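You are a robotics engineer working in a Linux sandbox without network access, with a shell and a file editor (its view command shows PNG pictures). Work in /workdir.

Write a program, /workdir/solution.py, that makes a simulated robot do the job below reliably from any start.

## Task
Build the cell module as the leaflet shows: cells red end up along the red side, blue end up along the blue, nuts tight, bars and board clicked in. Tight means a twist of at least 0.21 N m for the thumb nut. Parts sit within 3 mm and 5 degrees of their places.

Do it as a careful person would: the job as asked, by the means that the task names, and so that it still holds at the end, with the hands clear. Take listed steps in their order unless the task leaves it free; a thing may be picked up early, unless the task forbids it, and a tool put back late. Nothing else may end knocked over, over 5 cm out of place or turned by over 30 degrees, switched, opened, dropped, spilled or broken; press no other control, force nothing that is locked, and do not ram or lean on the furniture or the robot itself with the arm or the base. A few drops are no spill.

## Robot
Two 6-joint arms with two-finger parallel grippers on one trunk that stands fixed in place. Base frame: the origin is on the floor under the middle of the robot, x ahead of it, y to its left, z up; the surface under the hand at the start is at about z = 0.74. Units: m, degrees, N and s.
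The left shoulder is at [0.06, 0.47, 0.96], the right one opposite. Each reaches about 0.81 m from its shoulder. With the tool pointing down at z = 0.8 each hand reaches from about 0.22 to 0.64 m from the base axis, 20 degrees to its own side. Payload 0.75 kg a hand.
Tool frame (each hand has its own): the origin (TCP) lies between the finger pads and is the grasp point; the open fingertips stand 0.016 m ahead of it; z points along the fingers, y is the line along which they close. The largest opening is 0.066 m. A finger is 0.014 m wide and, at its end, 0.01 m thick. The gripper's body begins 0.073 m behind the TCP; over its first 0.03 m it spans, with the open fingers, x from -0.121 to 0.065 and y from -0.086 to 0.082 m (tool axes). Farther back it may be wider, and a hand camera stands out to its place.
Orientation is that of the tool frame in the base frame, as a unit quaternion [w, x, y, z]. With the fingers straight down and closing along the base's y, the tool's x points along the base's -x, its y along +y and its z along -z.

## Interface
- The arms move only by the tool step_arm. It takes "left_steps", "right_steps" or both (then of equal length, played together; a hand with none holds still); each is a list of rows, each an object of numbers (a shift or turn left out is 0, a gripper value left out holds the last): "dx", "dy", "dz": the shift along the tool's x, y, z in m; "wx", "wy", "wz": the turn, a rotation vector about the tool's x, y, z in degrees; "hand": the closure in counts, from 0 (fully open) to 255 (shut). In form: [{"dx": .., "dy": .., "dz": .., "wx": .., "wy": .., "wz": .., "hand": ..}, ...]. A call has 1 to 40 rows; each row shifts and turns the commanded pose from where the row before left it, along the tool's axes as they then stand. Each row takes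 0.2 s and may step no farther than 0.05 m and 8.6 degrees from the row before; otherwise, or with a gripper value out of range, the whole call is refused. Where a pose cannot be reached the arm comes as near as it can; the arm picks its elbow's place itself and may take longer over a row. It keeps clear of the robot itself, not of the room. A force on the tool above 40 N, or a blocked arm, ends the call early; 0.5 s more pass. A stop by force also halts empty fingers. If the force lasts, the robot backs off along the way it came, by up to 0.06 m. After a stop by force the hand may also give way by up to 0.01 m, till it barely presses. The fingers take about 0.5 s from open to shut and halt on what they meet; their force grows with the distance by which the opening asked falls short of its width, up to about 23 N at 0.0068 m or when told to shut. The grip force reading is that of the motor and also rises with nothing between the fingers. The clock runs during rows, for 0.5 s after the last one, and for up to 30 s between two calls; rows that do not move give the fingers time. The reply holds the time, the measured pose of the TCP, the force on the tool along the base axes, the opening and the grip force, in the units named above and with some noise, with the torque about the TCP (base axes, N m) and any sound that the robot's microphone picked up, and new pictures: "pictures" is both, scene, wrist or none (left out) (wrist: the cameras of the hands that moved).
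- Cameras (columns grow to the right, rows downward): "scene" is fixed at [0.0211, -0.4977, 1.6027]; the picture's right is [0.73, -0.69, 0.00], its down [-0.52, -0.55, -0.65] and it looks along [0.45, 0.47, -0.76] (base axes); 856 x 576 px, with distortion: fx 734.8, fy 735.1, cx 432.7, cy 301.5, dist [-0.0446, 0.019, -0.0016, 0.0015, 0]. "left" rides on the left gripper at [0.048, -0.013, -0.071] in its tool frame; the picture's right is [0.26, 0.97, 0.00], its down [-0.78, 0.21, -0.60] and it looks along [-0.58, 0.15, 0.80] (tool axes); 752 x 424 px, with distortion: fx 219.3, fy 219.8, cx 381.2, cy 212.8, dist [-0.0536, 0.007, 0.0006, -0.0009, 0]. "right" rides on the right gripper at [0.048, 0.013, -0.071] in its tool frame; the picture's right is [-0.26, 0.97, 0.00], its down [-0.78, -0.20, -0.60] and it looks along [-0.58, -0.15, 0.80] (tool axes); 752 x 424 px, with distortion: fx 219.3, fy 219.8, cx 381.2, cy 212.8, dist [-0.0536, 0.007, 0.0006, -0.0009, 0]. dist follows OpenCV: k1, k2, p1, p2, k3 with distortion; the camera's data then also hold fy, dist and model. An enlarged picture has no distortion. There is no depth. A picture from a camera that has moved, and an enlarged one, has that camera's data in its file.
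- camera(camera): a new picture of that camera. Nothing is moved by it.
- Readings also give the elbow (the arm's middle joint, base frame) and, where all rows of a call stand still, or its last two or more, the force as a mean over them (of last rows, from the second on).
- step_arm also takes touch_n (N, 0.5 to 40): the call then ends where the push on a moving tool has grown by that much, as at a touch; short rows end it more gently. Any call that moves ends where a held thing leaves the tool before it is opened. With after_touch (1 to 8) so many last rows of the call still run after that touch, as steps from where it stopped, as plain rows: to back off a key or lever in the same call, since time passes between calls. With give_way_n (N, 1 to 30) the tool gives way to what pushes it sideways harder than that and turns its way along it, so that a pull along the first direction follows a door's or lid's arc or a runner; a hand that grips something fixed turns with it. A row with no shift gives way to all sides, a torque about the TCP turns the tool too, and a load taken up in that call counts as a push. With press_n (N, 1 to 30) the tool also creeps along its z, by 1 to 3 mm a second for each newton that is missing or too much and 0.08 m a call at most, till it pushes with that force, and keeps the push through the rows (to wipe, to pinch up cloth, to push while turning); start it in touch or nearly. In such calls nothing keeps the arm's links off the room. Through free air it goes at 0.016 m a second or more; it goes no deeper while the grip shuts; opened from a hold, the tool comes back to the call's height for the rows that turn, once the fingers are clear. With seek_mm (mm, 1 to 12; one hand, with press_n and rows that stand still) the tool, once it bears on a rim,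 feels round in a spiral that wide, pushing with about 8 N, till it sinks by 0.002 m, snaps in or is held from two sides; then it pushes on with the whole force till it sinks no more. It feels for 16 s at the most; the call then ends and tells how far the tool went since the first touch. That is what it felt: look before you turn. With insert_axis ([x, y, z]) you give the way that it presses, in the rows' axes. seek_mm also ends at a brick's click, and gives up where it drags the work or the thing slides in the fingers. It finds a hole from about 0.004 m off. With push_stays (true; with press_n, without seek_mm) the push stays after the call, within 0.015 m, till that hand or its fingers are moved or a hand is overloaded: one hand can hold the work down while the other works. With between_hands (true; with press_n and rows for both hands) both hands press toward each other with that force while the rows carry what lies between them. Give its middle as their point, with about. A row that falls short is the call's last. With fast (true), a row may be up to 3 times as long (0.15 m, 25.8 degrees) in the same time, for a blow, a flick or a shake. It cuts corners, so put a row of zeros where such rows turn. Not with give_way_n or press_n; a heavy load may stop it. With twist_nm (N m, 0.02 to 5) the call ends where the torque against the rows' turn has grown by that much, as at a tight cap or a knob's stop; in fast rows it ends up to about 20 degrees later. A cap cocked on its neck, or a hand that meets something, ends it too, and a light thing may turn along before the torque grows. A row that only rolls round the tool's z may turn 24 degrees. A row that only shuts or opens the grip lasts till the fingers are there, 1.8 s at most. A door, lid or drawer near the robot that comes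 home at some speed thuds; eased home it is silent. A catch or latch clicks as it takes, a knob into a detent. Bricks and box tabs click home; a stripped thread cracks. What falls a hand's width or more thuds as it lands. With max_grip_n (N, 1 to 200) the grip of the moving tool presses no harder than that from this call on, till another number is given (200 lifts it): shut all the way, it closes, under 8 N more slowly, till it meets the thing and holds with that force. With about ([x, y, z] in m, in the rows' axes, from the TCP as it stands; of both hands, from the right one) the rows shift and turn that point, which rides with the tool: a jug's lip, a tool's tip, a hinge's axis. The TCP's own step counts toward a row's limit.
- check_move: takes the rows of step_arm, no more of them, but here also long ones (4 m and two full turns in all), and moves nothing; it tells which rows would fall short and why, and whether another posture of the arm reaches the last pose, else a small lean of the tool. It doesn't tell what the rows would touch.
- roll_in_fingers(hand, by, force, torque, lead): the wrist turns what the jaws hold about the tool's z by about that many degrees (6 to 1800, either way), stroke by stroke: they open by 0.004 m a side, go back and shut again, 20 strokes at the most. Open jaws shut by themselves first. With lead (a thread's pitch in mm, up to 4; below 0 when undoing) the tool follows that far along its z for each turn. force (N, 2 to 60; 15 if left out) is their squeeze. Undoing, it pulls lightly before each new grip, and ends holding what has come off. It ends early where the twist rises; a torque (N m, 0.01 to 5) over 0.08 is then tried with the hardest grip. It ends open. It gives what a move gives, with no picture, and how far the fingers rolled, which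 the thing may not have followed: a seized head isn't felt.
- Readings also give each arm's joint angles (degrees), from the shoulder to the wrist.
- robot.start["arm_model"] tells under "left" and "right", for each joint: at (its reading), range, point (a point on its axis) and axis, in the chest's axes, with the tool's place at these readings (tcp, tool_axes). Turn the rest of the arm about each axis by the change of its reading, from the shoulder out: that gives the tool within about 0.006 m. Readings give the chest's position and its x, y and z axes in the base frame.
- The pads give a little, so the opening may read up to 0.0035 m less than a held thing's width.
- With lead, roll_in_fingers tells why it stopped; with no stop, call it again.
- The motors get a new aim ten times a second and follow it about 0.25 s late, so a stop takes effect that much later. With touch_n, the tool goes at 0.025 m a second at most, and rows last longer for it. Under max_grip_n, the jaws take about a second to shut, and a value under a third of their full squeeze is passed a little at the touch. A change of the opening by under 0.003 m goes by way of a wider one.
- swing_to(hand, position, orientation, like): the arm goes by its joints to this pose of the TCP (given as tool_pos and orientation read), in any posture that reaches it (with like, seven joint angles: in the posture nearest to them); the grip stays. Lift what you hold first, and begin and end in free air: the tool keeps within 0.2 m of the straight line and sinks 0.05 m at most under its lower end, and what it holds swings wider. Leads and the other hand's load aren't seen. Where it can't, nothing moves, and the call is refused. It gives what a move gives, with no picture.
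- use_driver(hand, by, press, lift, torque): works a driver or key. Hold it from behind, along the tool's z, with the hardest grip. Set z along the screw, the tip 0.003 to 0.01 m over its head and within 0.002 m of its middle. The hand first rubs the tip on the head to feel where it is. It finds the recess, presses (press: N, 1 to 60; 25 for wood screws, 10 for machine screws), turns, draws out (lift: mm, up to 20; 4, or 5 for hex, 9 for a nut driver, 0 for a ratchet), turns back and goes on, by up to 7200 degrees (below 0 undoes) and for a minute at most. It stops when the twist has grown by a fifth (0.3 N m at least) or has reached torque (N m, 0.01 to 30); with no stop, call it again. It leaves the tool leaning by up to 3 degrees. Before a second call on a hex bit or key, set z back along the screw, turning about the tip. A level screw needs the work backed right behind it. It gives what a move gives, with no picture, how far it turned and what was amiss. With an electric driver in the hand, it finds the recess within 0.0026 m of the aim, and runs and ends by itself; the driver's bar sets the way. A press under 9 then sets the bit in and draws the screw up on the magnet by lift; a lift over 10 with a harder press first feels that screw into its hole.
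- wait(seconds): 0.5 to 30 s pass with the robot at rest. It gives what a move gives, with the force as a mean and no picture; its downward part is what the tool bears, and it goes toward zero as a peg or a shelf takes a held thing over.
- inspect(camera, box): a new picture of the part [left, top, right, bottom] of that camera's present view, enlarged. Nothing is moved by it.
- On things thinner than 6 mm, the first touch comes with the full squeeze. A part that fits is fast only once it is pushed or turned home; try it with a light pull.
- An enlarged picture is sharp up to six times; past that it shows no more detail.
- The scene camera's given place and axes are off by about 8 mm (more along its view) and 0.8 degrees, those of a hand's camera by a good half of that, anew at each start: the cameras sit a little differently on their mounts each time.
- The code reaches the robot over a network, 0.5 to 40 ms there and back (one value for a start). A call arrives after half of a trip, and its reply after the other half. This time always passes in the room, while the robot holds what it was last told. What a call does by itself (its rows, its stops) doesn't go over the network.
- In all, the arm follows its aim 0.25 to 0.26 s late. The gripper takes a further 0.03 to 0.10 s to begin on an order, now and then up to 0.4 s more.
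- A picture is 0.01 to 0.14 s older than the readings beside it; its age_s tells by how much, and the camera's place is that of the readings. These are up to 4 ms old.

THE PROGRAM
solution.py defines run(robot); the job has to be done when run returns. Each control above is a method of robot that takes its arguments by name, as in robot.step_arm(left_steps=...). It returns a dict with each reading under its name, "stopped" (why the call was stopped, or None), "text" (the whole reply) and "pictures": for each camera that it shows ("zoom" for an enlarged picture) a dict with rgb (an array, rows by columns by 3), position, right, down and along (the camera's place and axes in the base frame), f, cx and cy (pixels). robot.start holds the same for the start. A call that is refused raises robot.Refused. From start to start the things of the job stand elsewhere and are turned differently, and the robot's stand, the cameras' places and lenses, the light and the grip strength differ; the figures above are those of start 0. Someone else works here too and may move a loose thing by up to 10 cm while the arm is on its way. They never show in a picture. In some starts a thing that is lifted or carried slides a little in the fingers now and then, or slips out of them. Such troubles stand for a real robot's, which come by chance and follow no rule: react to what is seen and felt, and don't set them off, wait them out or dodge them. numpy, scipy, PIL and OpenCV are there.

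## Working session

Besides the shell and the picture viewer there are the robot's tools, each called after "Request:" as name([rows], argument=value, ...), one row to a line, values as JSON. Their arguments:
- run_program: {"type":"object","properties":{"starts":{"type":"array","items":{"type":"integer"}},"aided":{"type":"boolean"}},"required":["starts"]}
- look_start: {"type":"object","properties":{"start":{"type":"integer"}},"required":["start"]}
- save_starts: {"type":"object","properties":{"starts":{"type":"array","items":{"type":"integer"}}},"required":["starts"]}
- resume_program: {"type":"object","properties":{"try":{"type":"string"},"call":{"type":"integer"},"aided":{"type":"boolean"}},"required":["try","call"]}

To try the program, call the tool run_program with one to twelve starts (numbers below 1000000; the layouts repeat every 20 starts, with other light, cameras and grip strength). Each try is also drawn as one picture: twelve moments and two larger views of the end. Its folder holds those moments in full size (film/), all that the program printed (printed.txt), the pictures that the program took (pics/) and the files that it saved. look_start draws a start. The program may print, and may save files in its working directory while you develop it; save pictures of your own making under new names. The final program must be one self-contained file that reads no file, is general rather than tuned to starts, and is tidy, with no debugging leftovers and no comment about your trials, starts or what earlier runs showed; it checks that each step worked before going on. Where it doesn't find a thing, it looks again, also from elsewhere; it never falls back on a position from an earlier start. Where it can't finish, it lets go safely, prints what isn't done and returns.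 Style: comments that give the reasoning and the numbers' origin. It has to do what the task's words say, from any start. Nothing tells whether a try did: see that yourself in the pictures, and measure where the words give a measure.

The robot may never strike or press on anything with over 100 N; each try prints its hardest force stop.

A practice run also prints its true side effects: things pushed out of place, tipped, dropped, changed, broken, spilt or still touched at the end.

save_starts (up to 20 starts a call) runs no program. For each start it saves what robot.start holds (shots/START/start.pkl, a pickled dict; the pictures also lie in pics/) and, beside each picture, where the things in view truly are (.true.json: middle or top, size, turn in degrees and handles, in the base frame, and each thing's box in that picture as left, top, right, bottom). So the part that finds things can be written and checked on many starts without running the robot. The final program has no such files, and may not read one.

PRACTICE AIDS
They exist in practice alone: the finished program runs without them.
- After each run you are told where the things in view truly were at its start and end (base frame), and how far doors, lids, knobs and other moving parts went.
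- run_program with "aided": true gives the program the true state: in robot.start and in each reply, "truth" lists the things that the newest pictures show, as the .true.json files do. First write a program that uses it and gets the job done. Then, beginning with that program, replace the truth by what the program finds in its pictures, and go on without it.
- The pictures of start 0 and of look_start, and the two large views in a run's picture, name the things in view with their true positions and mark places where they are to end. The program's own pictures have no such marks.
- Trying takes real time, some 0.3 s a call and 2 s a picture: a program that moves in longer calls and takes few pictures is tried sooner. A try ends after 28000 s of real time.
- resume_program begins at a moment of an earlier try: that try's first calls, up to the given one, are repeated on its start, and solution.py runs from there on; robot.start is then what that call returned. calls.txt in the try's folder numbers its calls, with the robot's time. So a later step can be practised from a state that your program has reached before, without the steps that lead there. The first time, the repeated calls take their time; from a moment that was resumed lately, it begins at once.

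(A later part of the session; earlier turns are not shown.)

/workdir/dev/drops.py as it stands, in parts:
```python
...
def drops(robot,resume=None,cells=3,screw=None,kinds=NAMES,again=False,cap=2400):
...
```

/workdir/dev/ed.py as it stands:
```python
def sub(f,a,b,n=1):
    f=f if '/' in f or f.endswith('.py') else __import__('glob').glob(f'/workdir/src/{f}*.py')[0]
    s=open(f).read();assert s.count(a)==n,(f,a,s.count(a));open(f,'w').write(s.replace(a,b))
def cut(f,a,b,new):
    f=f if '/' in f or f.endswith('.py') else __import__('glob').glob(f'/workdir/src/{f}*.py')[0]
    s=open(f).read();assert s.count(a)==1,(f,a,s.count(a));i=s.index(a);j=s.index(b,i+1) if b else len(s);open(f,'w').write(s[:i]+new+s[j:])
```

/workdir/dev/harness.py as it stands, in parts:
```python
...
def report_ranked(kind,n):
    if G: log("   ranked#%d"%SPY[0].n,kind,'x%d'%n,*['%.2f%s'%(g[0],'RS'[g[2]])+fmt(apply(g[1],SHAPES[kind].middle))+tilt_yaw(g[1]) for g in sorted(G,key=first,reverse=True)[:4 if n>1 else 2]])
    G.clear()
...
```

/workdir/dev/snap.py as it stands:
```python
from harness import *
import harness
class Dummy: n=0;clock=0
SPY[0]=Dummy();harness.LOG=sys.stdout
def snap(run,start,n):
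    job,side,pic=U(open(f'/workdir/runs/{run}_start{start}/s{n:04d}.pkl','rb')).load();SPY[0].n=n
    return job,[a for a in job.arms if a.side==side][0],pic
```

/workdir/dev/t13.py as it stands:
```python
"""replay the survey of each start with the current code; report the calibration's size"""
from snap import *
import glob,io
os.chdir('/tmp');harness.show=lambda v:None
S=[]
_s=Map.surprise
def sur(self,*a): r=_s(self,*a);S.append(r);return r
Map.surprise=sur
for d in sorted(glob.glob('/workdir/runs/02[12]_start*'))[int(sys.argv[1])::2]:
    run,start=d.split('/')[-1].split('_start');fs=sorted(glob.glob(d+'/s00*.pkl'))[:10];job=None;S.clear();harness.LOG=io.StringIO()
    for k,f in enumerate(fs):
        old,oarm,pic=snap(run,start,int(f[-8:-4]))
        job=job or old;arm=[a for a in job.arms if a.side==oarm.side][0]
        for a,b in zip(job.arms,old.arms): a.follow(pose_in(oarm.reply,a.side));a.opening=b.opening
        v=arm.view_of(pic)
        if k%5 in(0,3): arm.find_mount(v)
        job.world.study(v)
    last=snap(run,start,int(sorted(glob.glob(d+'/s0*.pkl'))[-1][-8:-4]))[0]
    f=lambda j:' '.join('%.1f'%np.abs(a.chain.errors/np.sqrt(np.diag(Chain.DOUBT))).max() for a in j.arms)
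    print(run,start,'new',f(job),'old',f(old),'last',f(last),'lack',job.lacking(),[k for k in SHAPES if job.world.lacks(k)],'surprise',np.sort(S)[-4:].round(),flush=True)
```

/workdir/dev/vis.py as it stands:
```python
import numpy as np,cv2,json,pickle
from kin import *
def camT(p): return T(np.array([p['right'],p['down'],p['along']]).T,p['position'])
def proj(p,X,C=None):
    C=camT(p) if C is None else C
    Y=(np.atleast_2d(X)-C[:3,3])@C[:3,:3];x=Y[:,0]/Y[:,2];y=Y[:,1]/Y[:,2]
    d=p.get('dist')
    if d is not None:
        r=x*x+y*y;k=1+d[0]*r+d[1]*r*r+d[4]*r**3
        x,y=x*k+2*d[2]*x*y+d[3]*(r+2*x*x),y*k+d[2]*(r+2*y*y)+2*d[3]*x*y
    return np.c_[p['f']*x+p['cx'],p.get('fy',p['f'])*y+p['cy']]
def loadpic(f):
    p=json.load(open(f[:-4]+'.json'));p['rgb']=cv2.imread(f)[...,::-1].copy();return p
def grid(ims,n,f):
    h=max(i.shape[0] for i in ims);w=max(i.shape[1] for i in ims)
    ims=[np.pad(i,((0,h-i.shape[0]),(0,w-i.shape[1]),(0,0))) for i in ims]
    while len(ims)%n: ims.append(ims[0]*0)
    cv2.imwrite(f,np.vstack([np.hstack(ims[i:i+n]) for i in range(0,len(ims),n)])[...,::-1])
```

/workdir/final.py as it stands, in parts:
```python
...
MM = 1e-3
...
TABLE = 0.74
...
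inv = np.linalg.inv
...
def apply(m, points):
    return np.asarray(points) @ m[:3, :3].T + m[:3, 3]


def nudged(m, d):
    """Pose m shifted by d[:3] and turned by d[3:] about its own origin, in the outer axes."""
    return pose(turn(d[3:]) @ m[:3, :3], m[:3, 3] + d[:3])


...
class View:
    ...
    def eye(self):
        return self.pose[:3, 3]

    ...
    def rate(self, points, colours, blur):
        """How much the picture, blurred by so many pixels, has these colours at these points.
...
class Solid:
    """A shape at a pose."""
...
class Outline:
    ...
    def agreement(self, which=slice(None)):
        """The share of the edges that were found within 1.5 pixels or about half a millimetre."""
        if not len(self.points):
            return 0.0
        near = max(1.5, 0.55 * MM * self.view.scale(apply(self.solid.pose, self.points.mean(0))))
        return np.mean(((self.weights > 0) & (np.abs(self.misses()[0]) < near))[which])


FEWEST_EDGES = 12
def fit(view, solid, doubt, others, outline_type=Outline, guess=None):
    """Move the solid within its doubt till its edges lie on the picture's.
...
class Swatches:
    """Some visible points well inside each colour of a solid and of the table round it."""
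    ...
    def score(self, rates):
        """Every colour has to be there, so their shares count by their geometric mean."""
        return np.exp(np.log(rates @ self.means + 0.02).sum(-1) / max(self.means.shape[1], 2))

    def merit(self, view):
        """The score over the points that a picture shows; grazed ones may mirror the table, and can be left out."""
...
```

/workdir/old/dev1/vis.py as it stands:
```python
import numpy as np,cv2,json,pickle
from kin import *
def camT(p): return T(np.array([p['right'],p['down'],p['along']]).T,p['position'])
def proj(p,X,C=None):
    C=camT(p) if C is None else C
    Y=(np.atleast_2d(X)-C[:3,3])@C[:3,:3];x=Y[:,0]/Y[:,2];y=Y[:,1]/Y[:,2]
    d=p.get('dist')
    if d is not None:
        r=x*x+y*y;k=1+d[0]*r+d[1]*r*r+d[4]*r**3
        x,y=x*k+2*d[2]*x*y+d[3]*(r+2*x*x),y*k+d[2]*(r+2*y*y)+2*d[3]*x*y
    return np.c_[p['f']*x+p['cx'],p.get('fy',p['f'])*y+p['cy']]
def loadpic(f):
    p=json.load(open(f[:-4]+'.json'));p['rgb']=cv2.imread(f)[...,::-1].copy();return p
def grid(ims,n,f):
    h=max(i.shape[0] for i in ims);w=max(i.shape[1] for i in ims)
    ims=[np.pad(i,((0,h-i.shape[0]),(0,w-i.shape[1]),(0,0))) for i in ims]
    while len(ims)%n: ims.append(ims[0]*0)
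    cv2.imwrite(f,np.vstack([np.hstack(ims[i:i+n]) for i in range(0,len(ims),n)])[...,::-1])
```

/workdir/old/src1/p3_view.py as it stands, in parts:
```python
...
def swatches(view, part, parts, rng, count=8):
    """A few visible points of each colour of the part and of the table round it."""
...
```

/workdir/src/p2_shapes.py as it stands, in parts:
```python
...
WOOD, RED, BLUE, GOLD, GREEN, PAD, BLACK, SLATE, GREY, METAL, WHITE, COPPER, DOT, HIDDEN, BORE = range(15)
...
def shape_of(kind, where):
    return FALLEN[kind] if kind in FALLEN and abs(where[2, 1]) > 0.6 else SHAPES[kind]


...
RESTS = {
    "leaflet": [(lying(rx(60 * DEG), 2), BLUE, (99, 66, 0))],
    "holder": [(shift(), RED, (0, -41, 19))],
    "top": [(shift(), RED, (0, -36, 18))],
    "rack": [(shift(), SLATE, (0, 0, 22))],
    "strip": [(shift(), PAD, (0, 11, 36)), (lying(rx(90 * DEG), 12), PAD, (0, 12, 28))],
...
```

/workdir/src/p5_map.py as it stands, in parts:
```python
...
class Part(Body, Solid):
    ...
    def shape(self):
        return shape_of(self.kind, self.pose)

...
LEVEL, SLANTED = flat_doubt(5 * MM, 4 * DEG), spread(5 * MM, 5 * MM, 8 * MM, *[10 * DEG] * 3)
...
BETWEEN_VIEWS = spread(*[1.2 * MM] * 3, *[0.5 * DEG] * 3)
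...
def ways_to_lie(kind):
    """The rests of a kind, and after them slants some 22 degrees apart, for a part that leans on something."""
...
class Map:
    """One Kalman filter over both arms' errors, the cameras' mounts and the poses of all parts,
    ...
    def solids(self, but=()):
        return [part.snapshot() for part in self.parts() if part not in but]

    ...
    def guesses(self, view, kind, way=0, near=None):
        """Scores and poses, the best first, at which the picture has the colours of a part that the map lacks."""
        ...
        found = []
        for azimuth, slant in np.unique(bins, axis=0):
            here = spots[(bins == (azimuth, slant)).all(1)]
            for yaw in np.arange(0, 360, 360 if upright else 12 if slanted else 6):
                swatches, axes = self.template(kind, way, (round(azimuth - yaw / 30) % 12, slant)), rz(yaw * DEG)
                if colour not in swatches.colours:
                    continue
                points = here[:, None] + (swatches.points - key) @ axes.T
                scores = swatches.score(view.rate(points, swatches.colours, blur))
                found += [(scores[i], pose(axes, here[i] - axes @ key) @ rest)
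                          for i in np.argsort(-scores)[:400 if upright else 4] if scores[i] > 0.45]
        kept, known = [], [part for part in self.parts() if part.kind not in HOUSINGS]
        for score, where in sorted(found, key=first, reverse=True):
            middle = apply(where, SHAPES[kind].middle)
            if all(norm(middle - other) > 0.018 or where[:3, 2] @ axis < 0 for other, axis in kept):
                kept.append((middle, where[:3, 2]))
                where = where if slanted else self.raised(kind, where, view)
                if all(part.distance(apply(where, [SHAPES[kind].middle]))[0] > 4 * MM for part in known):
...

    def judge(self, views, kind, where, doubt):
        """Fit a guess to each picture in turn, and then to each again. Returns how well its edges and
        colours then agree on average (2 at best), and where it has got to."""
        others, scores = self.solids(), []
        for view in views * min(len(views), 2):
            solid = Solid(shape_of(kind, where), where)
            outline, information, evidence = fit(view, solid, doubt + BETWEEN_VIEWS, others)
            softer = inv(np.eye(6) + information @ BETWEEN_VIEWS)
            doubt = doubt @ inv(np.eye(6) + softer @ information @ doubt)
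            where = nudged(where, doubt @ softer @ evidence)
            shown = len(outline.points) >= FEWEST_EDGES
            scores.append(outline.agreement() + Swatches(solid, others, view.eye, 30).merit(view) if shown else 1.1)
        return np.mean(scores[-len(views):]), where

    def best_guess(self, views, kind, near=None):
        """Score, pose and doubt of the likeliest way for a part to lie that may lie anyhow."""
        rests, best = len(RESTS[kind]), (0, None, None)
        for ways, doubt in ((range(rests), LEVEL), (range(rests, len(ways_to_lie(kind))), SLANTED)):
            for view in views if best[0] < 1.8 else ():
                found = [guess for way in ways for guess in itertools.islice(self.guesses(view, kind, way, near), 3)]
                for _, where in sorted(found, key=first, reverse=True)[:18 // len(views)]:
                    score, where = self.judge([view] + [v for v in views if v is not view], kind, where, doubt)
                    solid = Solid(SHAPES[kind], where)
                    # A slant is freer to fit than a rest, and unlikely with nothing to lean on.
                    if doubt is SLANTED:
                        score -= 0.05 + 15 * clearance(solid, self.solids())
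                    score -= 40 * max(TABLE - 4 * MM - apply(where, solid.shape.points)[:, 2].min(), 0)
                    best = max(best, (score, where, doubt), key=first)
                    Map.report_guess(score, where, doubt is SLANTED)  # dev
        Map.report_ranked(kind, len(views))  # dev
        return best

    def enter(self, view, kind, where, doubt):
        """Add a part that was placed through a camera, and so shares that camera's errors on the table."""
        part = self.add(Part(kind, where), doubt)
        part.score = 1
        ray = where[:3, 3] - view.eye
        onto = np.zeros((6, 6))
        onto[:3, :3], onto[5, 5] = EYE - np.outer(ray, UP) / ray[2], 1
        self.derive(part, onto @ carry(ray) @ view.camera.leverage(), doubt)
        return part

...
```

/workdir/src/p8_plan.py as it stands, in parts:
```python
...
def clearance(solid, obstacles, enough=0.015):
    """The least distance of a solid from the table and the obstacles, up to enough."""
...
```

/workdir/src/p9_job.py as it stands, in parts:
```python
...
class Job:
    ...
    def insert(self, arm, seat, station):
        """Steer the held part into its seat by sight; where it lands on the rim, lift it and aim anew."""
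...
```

View /workdir/v/a.png

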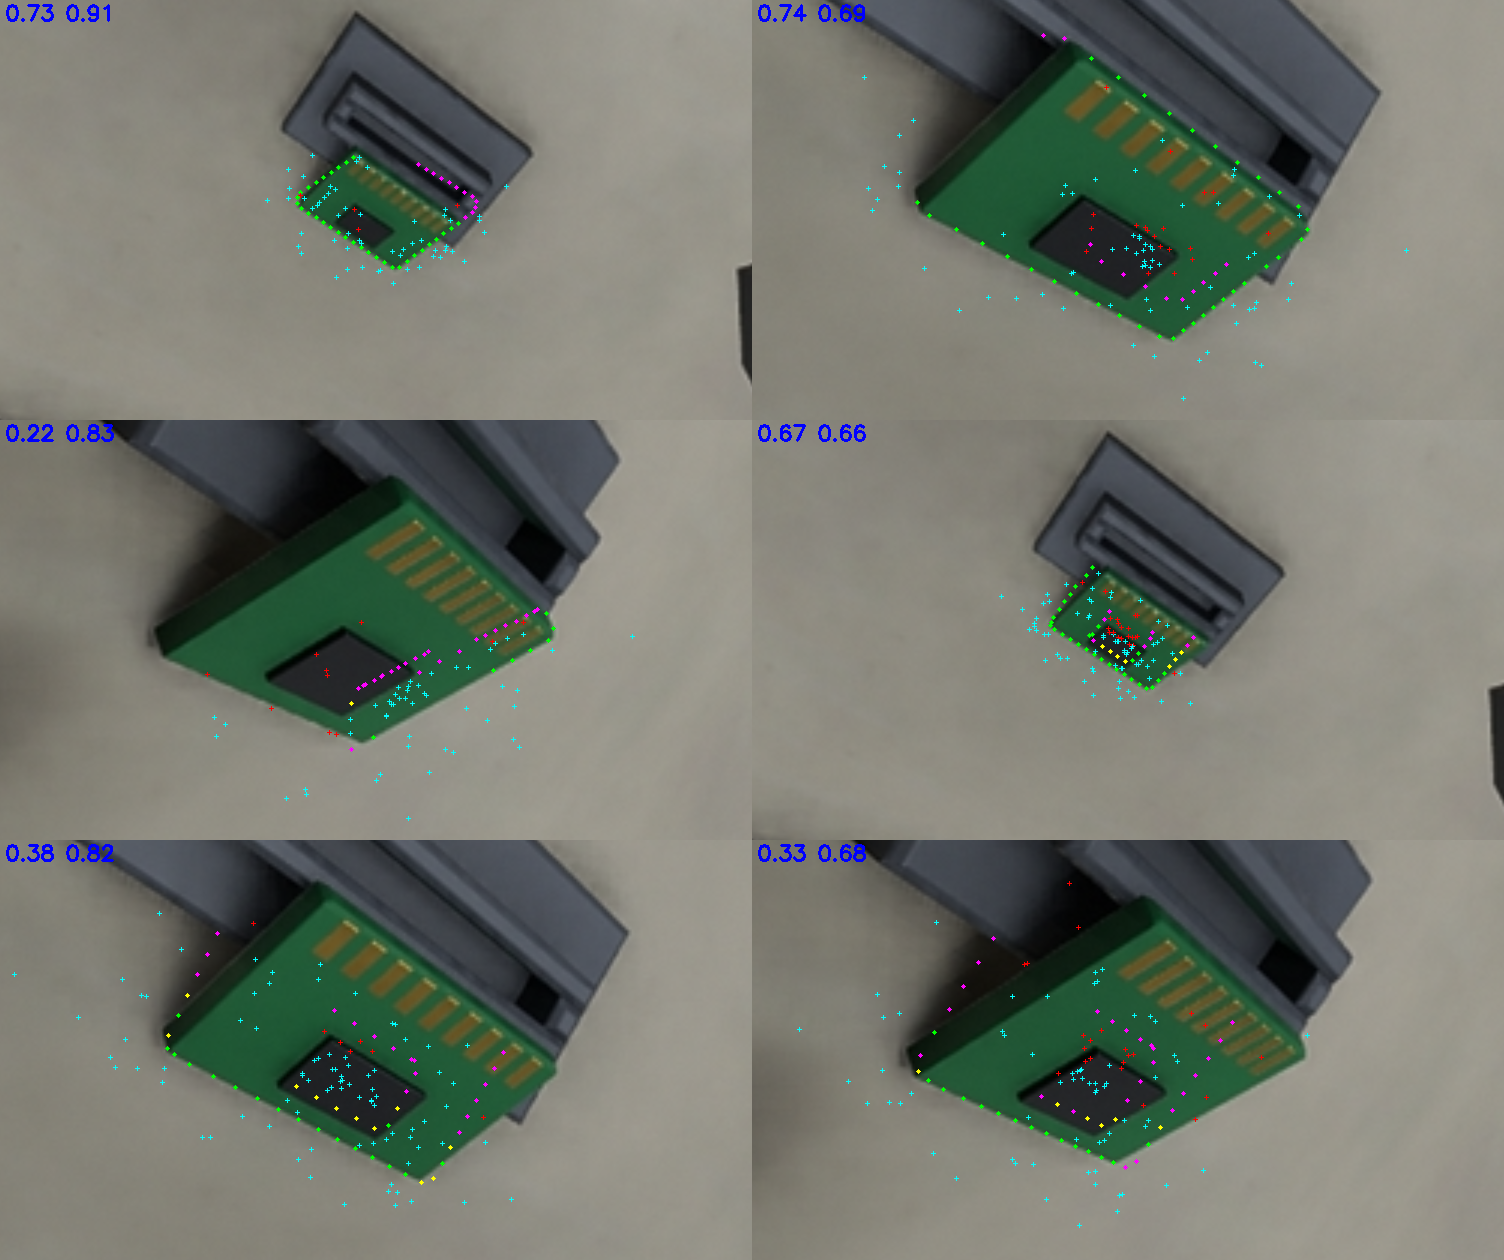

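View /workdir/v/b.png

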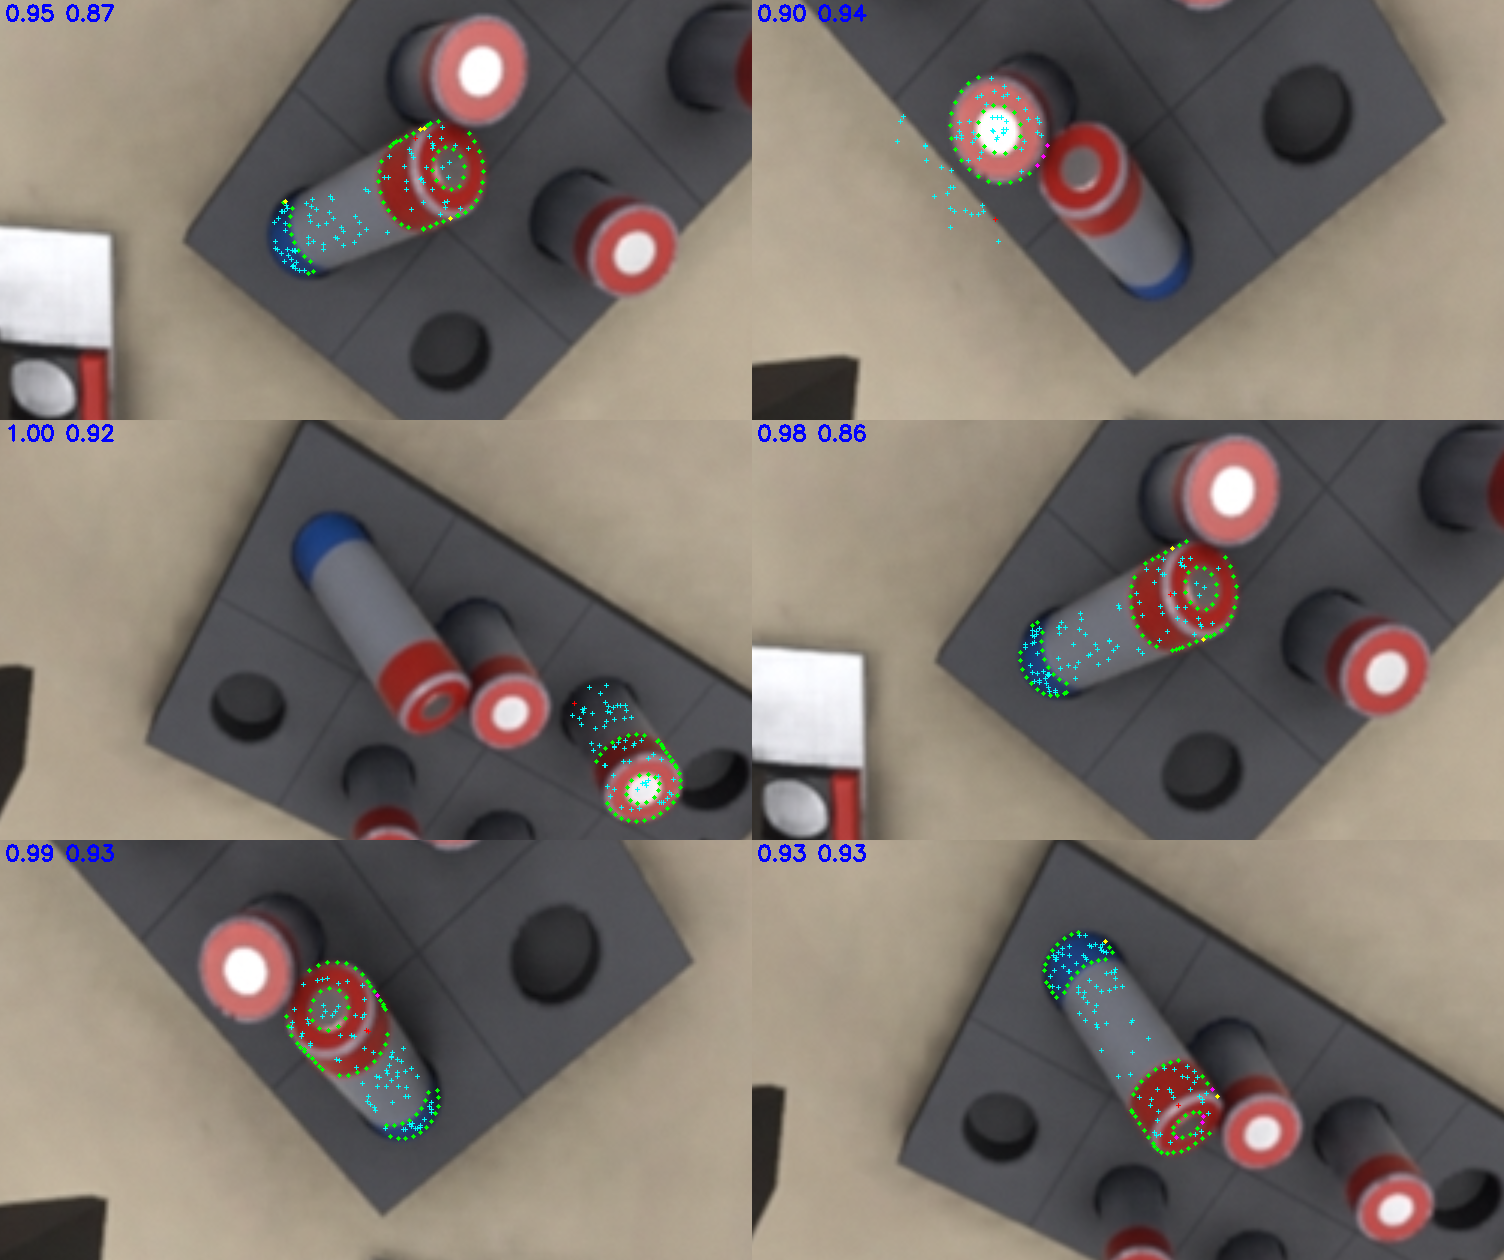

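```bash
cd /workdir; cat > /tmp/e.py <<'E'
from ed import *
sub('p5','''                scores = swatches.score(view.rate(points, swatches.colours, blur))
''','''                rates = view.rate(points, swatches.colours, blur)
                # A slanted part leans on another, so round it may be anything but its own colour.
                if slanted:
                    rates = np.where(swatches.colours == WOOD, 1 - view.rate(points, colour, 1), rates)
                scores = swatches.score(rates)
''')
cut('p5','    def judge(','    def enter(','''    def judge(self, views, kind, where, doubt):
        """Fit a guess to each picture in turn, and then to each again. Returns how well its edges and
        colours then agree on average (2 at best), and where it has got to."""
        others, scores, slanted = self.solids(), [], doubt is SLANTED
        for view in views * min(len(views), 2):
            solid = Solid(shape_of(kind, where), where)
            outline, information, evidence = fit(view, solid, doubt + BETWEEN_VIEWS, others)
            softer = inv(np.eye(6) + information @ BETWEEN_VIEWS)
            doubt = doubt @ inv(np.eye(6) + softer @ information @ doubt)
            where = nudged(where, doubt @ softer @ evidence)
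            shown = len(outline.points) >= FEWEST_EDGES
            scores.append(outline.agreement() + Swatches(solid, others, view.eye, 30).merit(view) if shown else 1.1)
        sunk = max(TABLE - 4 * MM - apply(where, solid.shape.points)[:, 2].min(), 0)
        # A slant is freer to fit than a rest, and unlikely with nothing to lean on.
        handicap = slanted * (0.05 + 15 * clearance(Solid(solid.shape, where), others))
        return np.mean(scores[-len(views):]) - 40 * sunk - handicap, where

    def best_guess(self, views, kind, near=None):
        """Score, pose and doubt of the likeliest way for a part to lie that may lie anyhow. Guesses are
        short-listed by their colours, then by their edges in one picture, and last by all the pictures."""
        rests, best = len(RESTS[kind]), (0, None, None)
        for ways, doubt in ((range(rests), LEVEL), (range(rests, len(ways_to_lie(kind))), SLANTED)):
            for view in views if best[0] < 1.8 else ():
                listed = [guess for way in ways for guess in itertools.islice(self.guesses(view, kind, way, near), 3)]
                for pictures, count in (([view], 20), ([view] + [v for v in views if v is not view], 3))[:len(views)]:
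                    listed = sorted(listed, key=first, reverse=True)[:count]
                    listed = [self.judge(pictures, kind, where, doubt) for _, where in listed]
                best = max([best] + [(score, where, doubt) for score, where in listed], key=first)
                [Map.report_guess(*g, doubt is SLANTED) for g in listed]  # dev
        Map.report_ranked(kind, len(views))  # dev
        return best

''')
E
PYTHONPATH=dev python /tmp/e.py; cd dev; time python t20.py 024 101 board .517 -.029 .75 1393 1396 1398 | grep ranked;  time python t20.py 024 103 board .596 -.209 .746 742 745 756 | grep ranked; cp ../v/a.png ../v/b.png; python t20.py 024 102 board .565 -.16 .768 935 938 | grep ranked
```

```text
   ranked#1398 board x1 1.81S(507.7 -31.6 763.8)t136 y108 1.75S(502.9 -33.1 772.6)t134 y112
   ranked#1398 board x1 1.86S(517.6 -28.9 749.1)t118 y85 1.68S(516.6 -32.9 755.2)t77 y-174
   ranked#1398 board x1 1.35S(509.6 -15.2 758.9)t125 y112 1.32S(516.7 -33.3 751.5)t93 y-149
   ranked#1398 board x3 1.77S(517.6 -28.4 749.1)t119 y85 1.17R(515.2 -28.5 743.6)t90 y85 1.13R(519.0 -25.1 743.4)t90 y68 1.13S(509.2 -9.0 752.0)t128 y126
   ranked#756 board x1 1.92S(593.8 -216.4 746.7)t90 y-60 1.90S(593.9 -216.5 747.0)t92 y-60
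   ranked#756 board x1 1.86S(594.6 -216.1 745.8)t98 y-59 1.86S(594.7 -215.8 745.5)t97 y121
   ranked#756 board x1 1.78S(590.9 -217.8 749.3)t82 y-57 1.70S(591.3 -217.5 751.3)t100 y-58
   ranked#756 board x3 1.83S(593.6 -216.4 747.2)t99 y-58 1.82S(593.6 -216.4 747.3)t99 y-58 1.82S(593.6 -216.4 747.4)t99 y-58 1.82S(593.6 -216.4 747.4)t99 y-58
   ranked#938 board x1 1.95S(569.0 -156.7 762.2)t116 y126 1.85S(569.3 -163.2 763.3)t17 y-81
   ranked#938 board x1 1.95S(567.4 -158.0 765.0)t20 y-84 1.95S(568.2 -155.5 761.4)t42 y112
   ranked#938 board x2 1.95S(566.2 -158.6 768.1)t19 y-84 1.87S(568.5 -155.5 761.6)t42 y111 1.87S(568.4 -155.5 762.0)t42 y111 1.80S(568.2 -157.4 764.5)t115 y128
real	0m43.687s
user	0m42.873s
sys	0m0.654s

real	0m47.910s
user	0m47.622s
sys	0m0.249s
```

```bash
cd /workdir; dev/W 024 107 775 800 200; grep -E "^  #(78[0-9]|790) " runs/024_start107/spy.txt | cut -c1-260; cd dev; sed -i "s/'lack',job.lacking()/'once',[p.kind for p in job.world.parts() if p.sightings<2],'lack',job.lacking()/; s/02\[12\]_start/02[34]_start/" t13.py; (timeout 500 python t13.py 0 > /tmp/m1.txt 2>&1 &  timeout 500 python t13.py 1 > /tmp/m2.txt 2>&1; wait); cat /tmp/m1.txt /tmp/m2.txt | cut -c1-200
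```

```text
   look#775 3 nut=0.75/0.95/0.7 
775 t=1317 seen [0.0 -1.0 -1.9|0.3 0.3 -0.0]
779 t=1321 left [0.1 -0.0 -0.2|0.3 1.0 0.0] verdict 3 0
SEATED nut
779 t=1321 fetch red bar right 0 cost 0.5698 (343.9 -249.9 754.8)
   look#783 6 cell=0.35/1.00/0.2 
  !#788 stops so far: 1, the hardest at 40 N / stopped in row 1 (right hand): the force on the tool passed its limit at 40 N (the readings are from after the stop); the commanded pose is now the measu
788 t=1335 took red bar [-0.5 0.9 -0.4|-0.1 -0.3 -0.3] 0.0117
   look#790 3 red bar=0.94/0.97/0.7 cell=0.43/0.97/0.1 
DROP red bar 0.002 (350.5 -246.8 789.0)
791 t=1339 TROUBLE the red bar slipped out of the right hand
   TRUTH cell[0.389, 0.05, 0.772] t90 y-5.0 bar[0.377, -0.246, 0.747] t90 y82.0
   ranked#795 1.83:w1(353.3 -247.0 747.0) 1.71:w1(367.5 -249.1 747.0) 1.70:w1(367.5 -249.2 747.0) 1.41:w0(363.7 -248.6 740.0)
   look#795 7 +red bar=1.00/0.84/1.0 
795 t=1345 searched []
795 t=1345 fetch red bar right 0 cost 15.82 (368.5 -249.3 747.1)
  #780 t=1323 step_arm r 4  [0.3281, -0.0316, 0.9503] F [1.2, 0.8, -7.2] w 0.0362 
  #781 t=1327 step_arm r 17  [0.3563, -0.2439, 0.9563] F [10.1, 8.7, 1.0] w 0.0661 
  #782 t=1328 step_arm r 5  [0.3529, -0.2452, 0.8773] F [1.3, 1.1, 5.0] w 0.0661 
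  #784 t=1331 step_arm r 8  [0.3527, -0.2447, 0.8041] F [1.7, 2.0, 4.3] w 0.026 
  #786 t=1333 step_arm r 5  [0.3528, -0.2447, 0.7757] F [1.6, 1.1, 6.8] w 0.026 
  #787 t=1334 step_arm r 3  [0.3521, -0.2448, 0.7682] F [-1.1, -0.1, 6.5] w 0.0259 
  #788 t=1335 step_arm r 1  [0.3524, -0.2447, 0.7684] F [1.7, 1.7, 2.2] w 0.0117 stops so far: 1, the hardest at 40 N / stopped in row 1 (right hand): the force on the tool passed its limit at 40 N (the readings are from after the stop); the commanded pose is 
  #789 t=1336 step_arm r 5  [0.3567, -0.2414, 0.8037] F [-0.6, -0.6, -10.0] w 0.0117 stops so far: 1, the hardest at 40 N
023 43 new 2.9 1.0 old 2.8 1.1 last 2.8 0.9 once ['cell', 'cell', 'cell'] lack 0 [] surprise [10. 10. 10. 29.]
023 47 new 0.9 0.8 old 1.0 0.8 last 1.0 1.0 once ['cell', 'cell', 'cell'] lack 0 [] surprise [ 6.  6.  7. 11.]
023 51 new 1.4 1.4 old 1.4 1.4 last 1.7 1.7 once ['cell'] lack 0 [] surprise [ 5.  6.  8. 11.]
023 53 new 0.7 1.2 old 0.8 1.2 last 0.7 1.2 once ['cell'] lack 0 [] surprise [5. 6. 7. 7.]
023 56 new 1.2 1.9 old 1.3 1.9 last 1.6 1.8 once ['nut', 'cell', 'cell', 'cell'] lack 0 [] surprise [6. 7. 7. 9.]
023 59 new 0.4 0.7 old 0.7 0.7 last 0.4 0.8 once ['cell', 'cell'] lack 0 [] surprise [6. 7. 7. 8.]
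024 100 new 1.3 0.7 old 1.3 0.6 last 1.4 0.5 once ['cell', 'cell'] lack 0 [] surprise [  3.   6.   6. 112.]
024 102 new 0.8 1.4 old 0.7 1.3 last 0.8 0.8 once ['cell'] lack 0 [] surprise [5. 6. 7. 7.]
024 104 new 0.9 0.9 old 0.5 0.9 last 0.6 0.6 once ['rack', 'cell', 'cell', 'cell', 'cell', 'cell', 'cell', 'cell'] lack 0 [] surprise [3. 3. 3. 4.]
024 106 new 0.8 1.6 old 0.8 1.6 last 1.1 1.7 once ['cell', 'cell'] lack 0 [] surprise [ 8. 12. 14. 17.]
024 108 new 0.5 0.7 old 0.7 0.7 last 1.0 0.9 once [] lack 1 ['cell'] surprise [4. 5. 5. 6.]
024 110 new 1.5 1.3 old 1.4 1.3 last 1.5 2.5 once ['cell'] lack 0 [] surprise [ 5.  5. 25. 30.]
023 44 new 0.8 0.8 old 0.4 0.6 last 0.6 0.7 once ['rack', 'cell', 'cell', 'cell', 'cell', 'cell', 'cell', 'cell'] lack 0 [] surprise [ 3.  4.  4. 15.]
023 50 new 1.5 1.3 old 1.4 1.3 last 2.0 1.3 once [] lack 0 [] surprise [ 4.  5.  5. 25.]
023 52 new 1.2 1.0 old 1.3 1.0 last 1.2 1.0 once ['cell', 'cell', 'cell'] lack 0 [] surprise [3. 4. 5. 6.]
023 55 new 1.5 1.5 old 1.4 1.5 last 1.5 1.5 once ['cell', 'cell', 'cell'] lack 0 [] surprise [ 4.  5.  6. 15.]
023 57 new 1.0 0.9 old 0.9 1.0 last 1.4 0.9 once ['cell', 'cell', 'cell', 'cell'] lack 1 ['cell'] surprise [4. 5. 6. 8.]
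023 62 new 0.7 0.6 old 0.7 0.6 last 0.8 1.5 once ['cell', 'cell'] lack 0 [] surprise [3. 4. 5. 6.]
024 101 new 0.7 0.6 old 0.7 0.6 last 0.8 0.6 once ['rack', 'cell', 'cell', 'cell', 'cell'] lack 1 ['cell'] surprise [ 4.  4.  5. 42.]
024 103 new 2.8 1.1 old 2.9 1.1 last 2.8 1.1 once ['nut', 'cell', 'cell', 'cell', 'cell'] lack 0 [] surprise [ 8.  9. 10. 32.]
024 105 new 1.5 1.0 old 1.6 1.0 last 1.5 0.8 once ['cell', 'cell', 'cell', 'cell', 'cell'] lack 0 [] surprise [ 5.  7.  9. 14.]
024 107 new 1.0 1.0 old 0.9 0.9 last 1.0 1.2 once ['cell', 'cell', 'cell'] lack 1 ['nut'] surprise [6. 7. 7. 8.]
024 109 new 1.4 1.2 old 1.6 1.2 last 1.5 0.9 once ['cell', 'cell', 'cell'] lack 0 [] surprise [5. 6. 6. 8.]
024 111 new 1.4 0.9 old 1.5 0.7 last 1.7 1.1 once ['cell'] lack 0 [] surprise [ 5.  7.  8. 11.]
```

```bash
cd /workdir; cat > solution.py <<'E'
import sys
sys.path.insert(0,'/workdir/dev')
from drops import drops
def run(robot): drops(robot,cells=2,screw=False,cap=2300)
E
cp -r src old/src_026; cd dev; CHECK=1 TOPPLE=2 timeout 300 python mock.py 3 | cut -c1-500
```

```text
3 62s rows 688s low 1.5 take:board  st:>l24H>r0T st:>r0 ce:>r8 ce:>r16 ce:>r16 ce:>l16T ce:>r0 ce:>l0H>r0 ce:>l0H>r0 ce:>r24H>l0T ce:>l16T ce:>r0 ce:>l90H>r0 to:>r0 nu:>r8T nu:>r0 CLEAR nu 7>r52T nu:>r0 re:>r0H>l0T re:>l32(7) bl:>r0 CLEAR bo 15>r8H bo:>l16H>r0
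```

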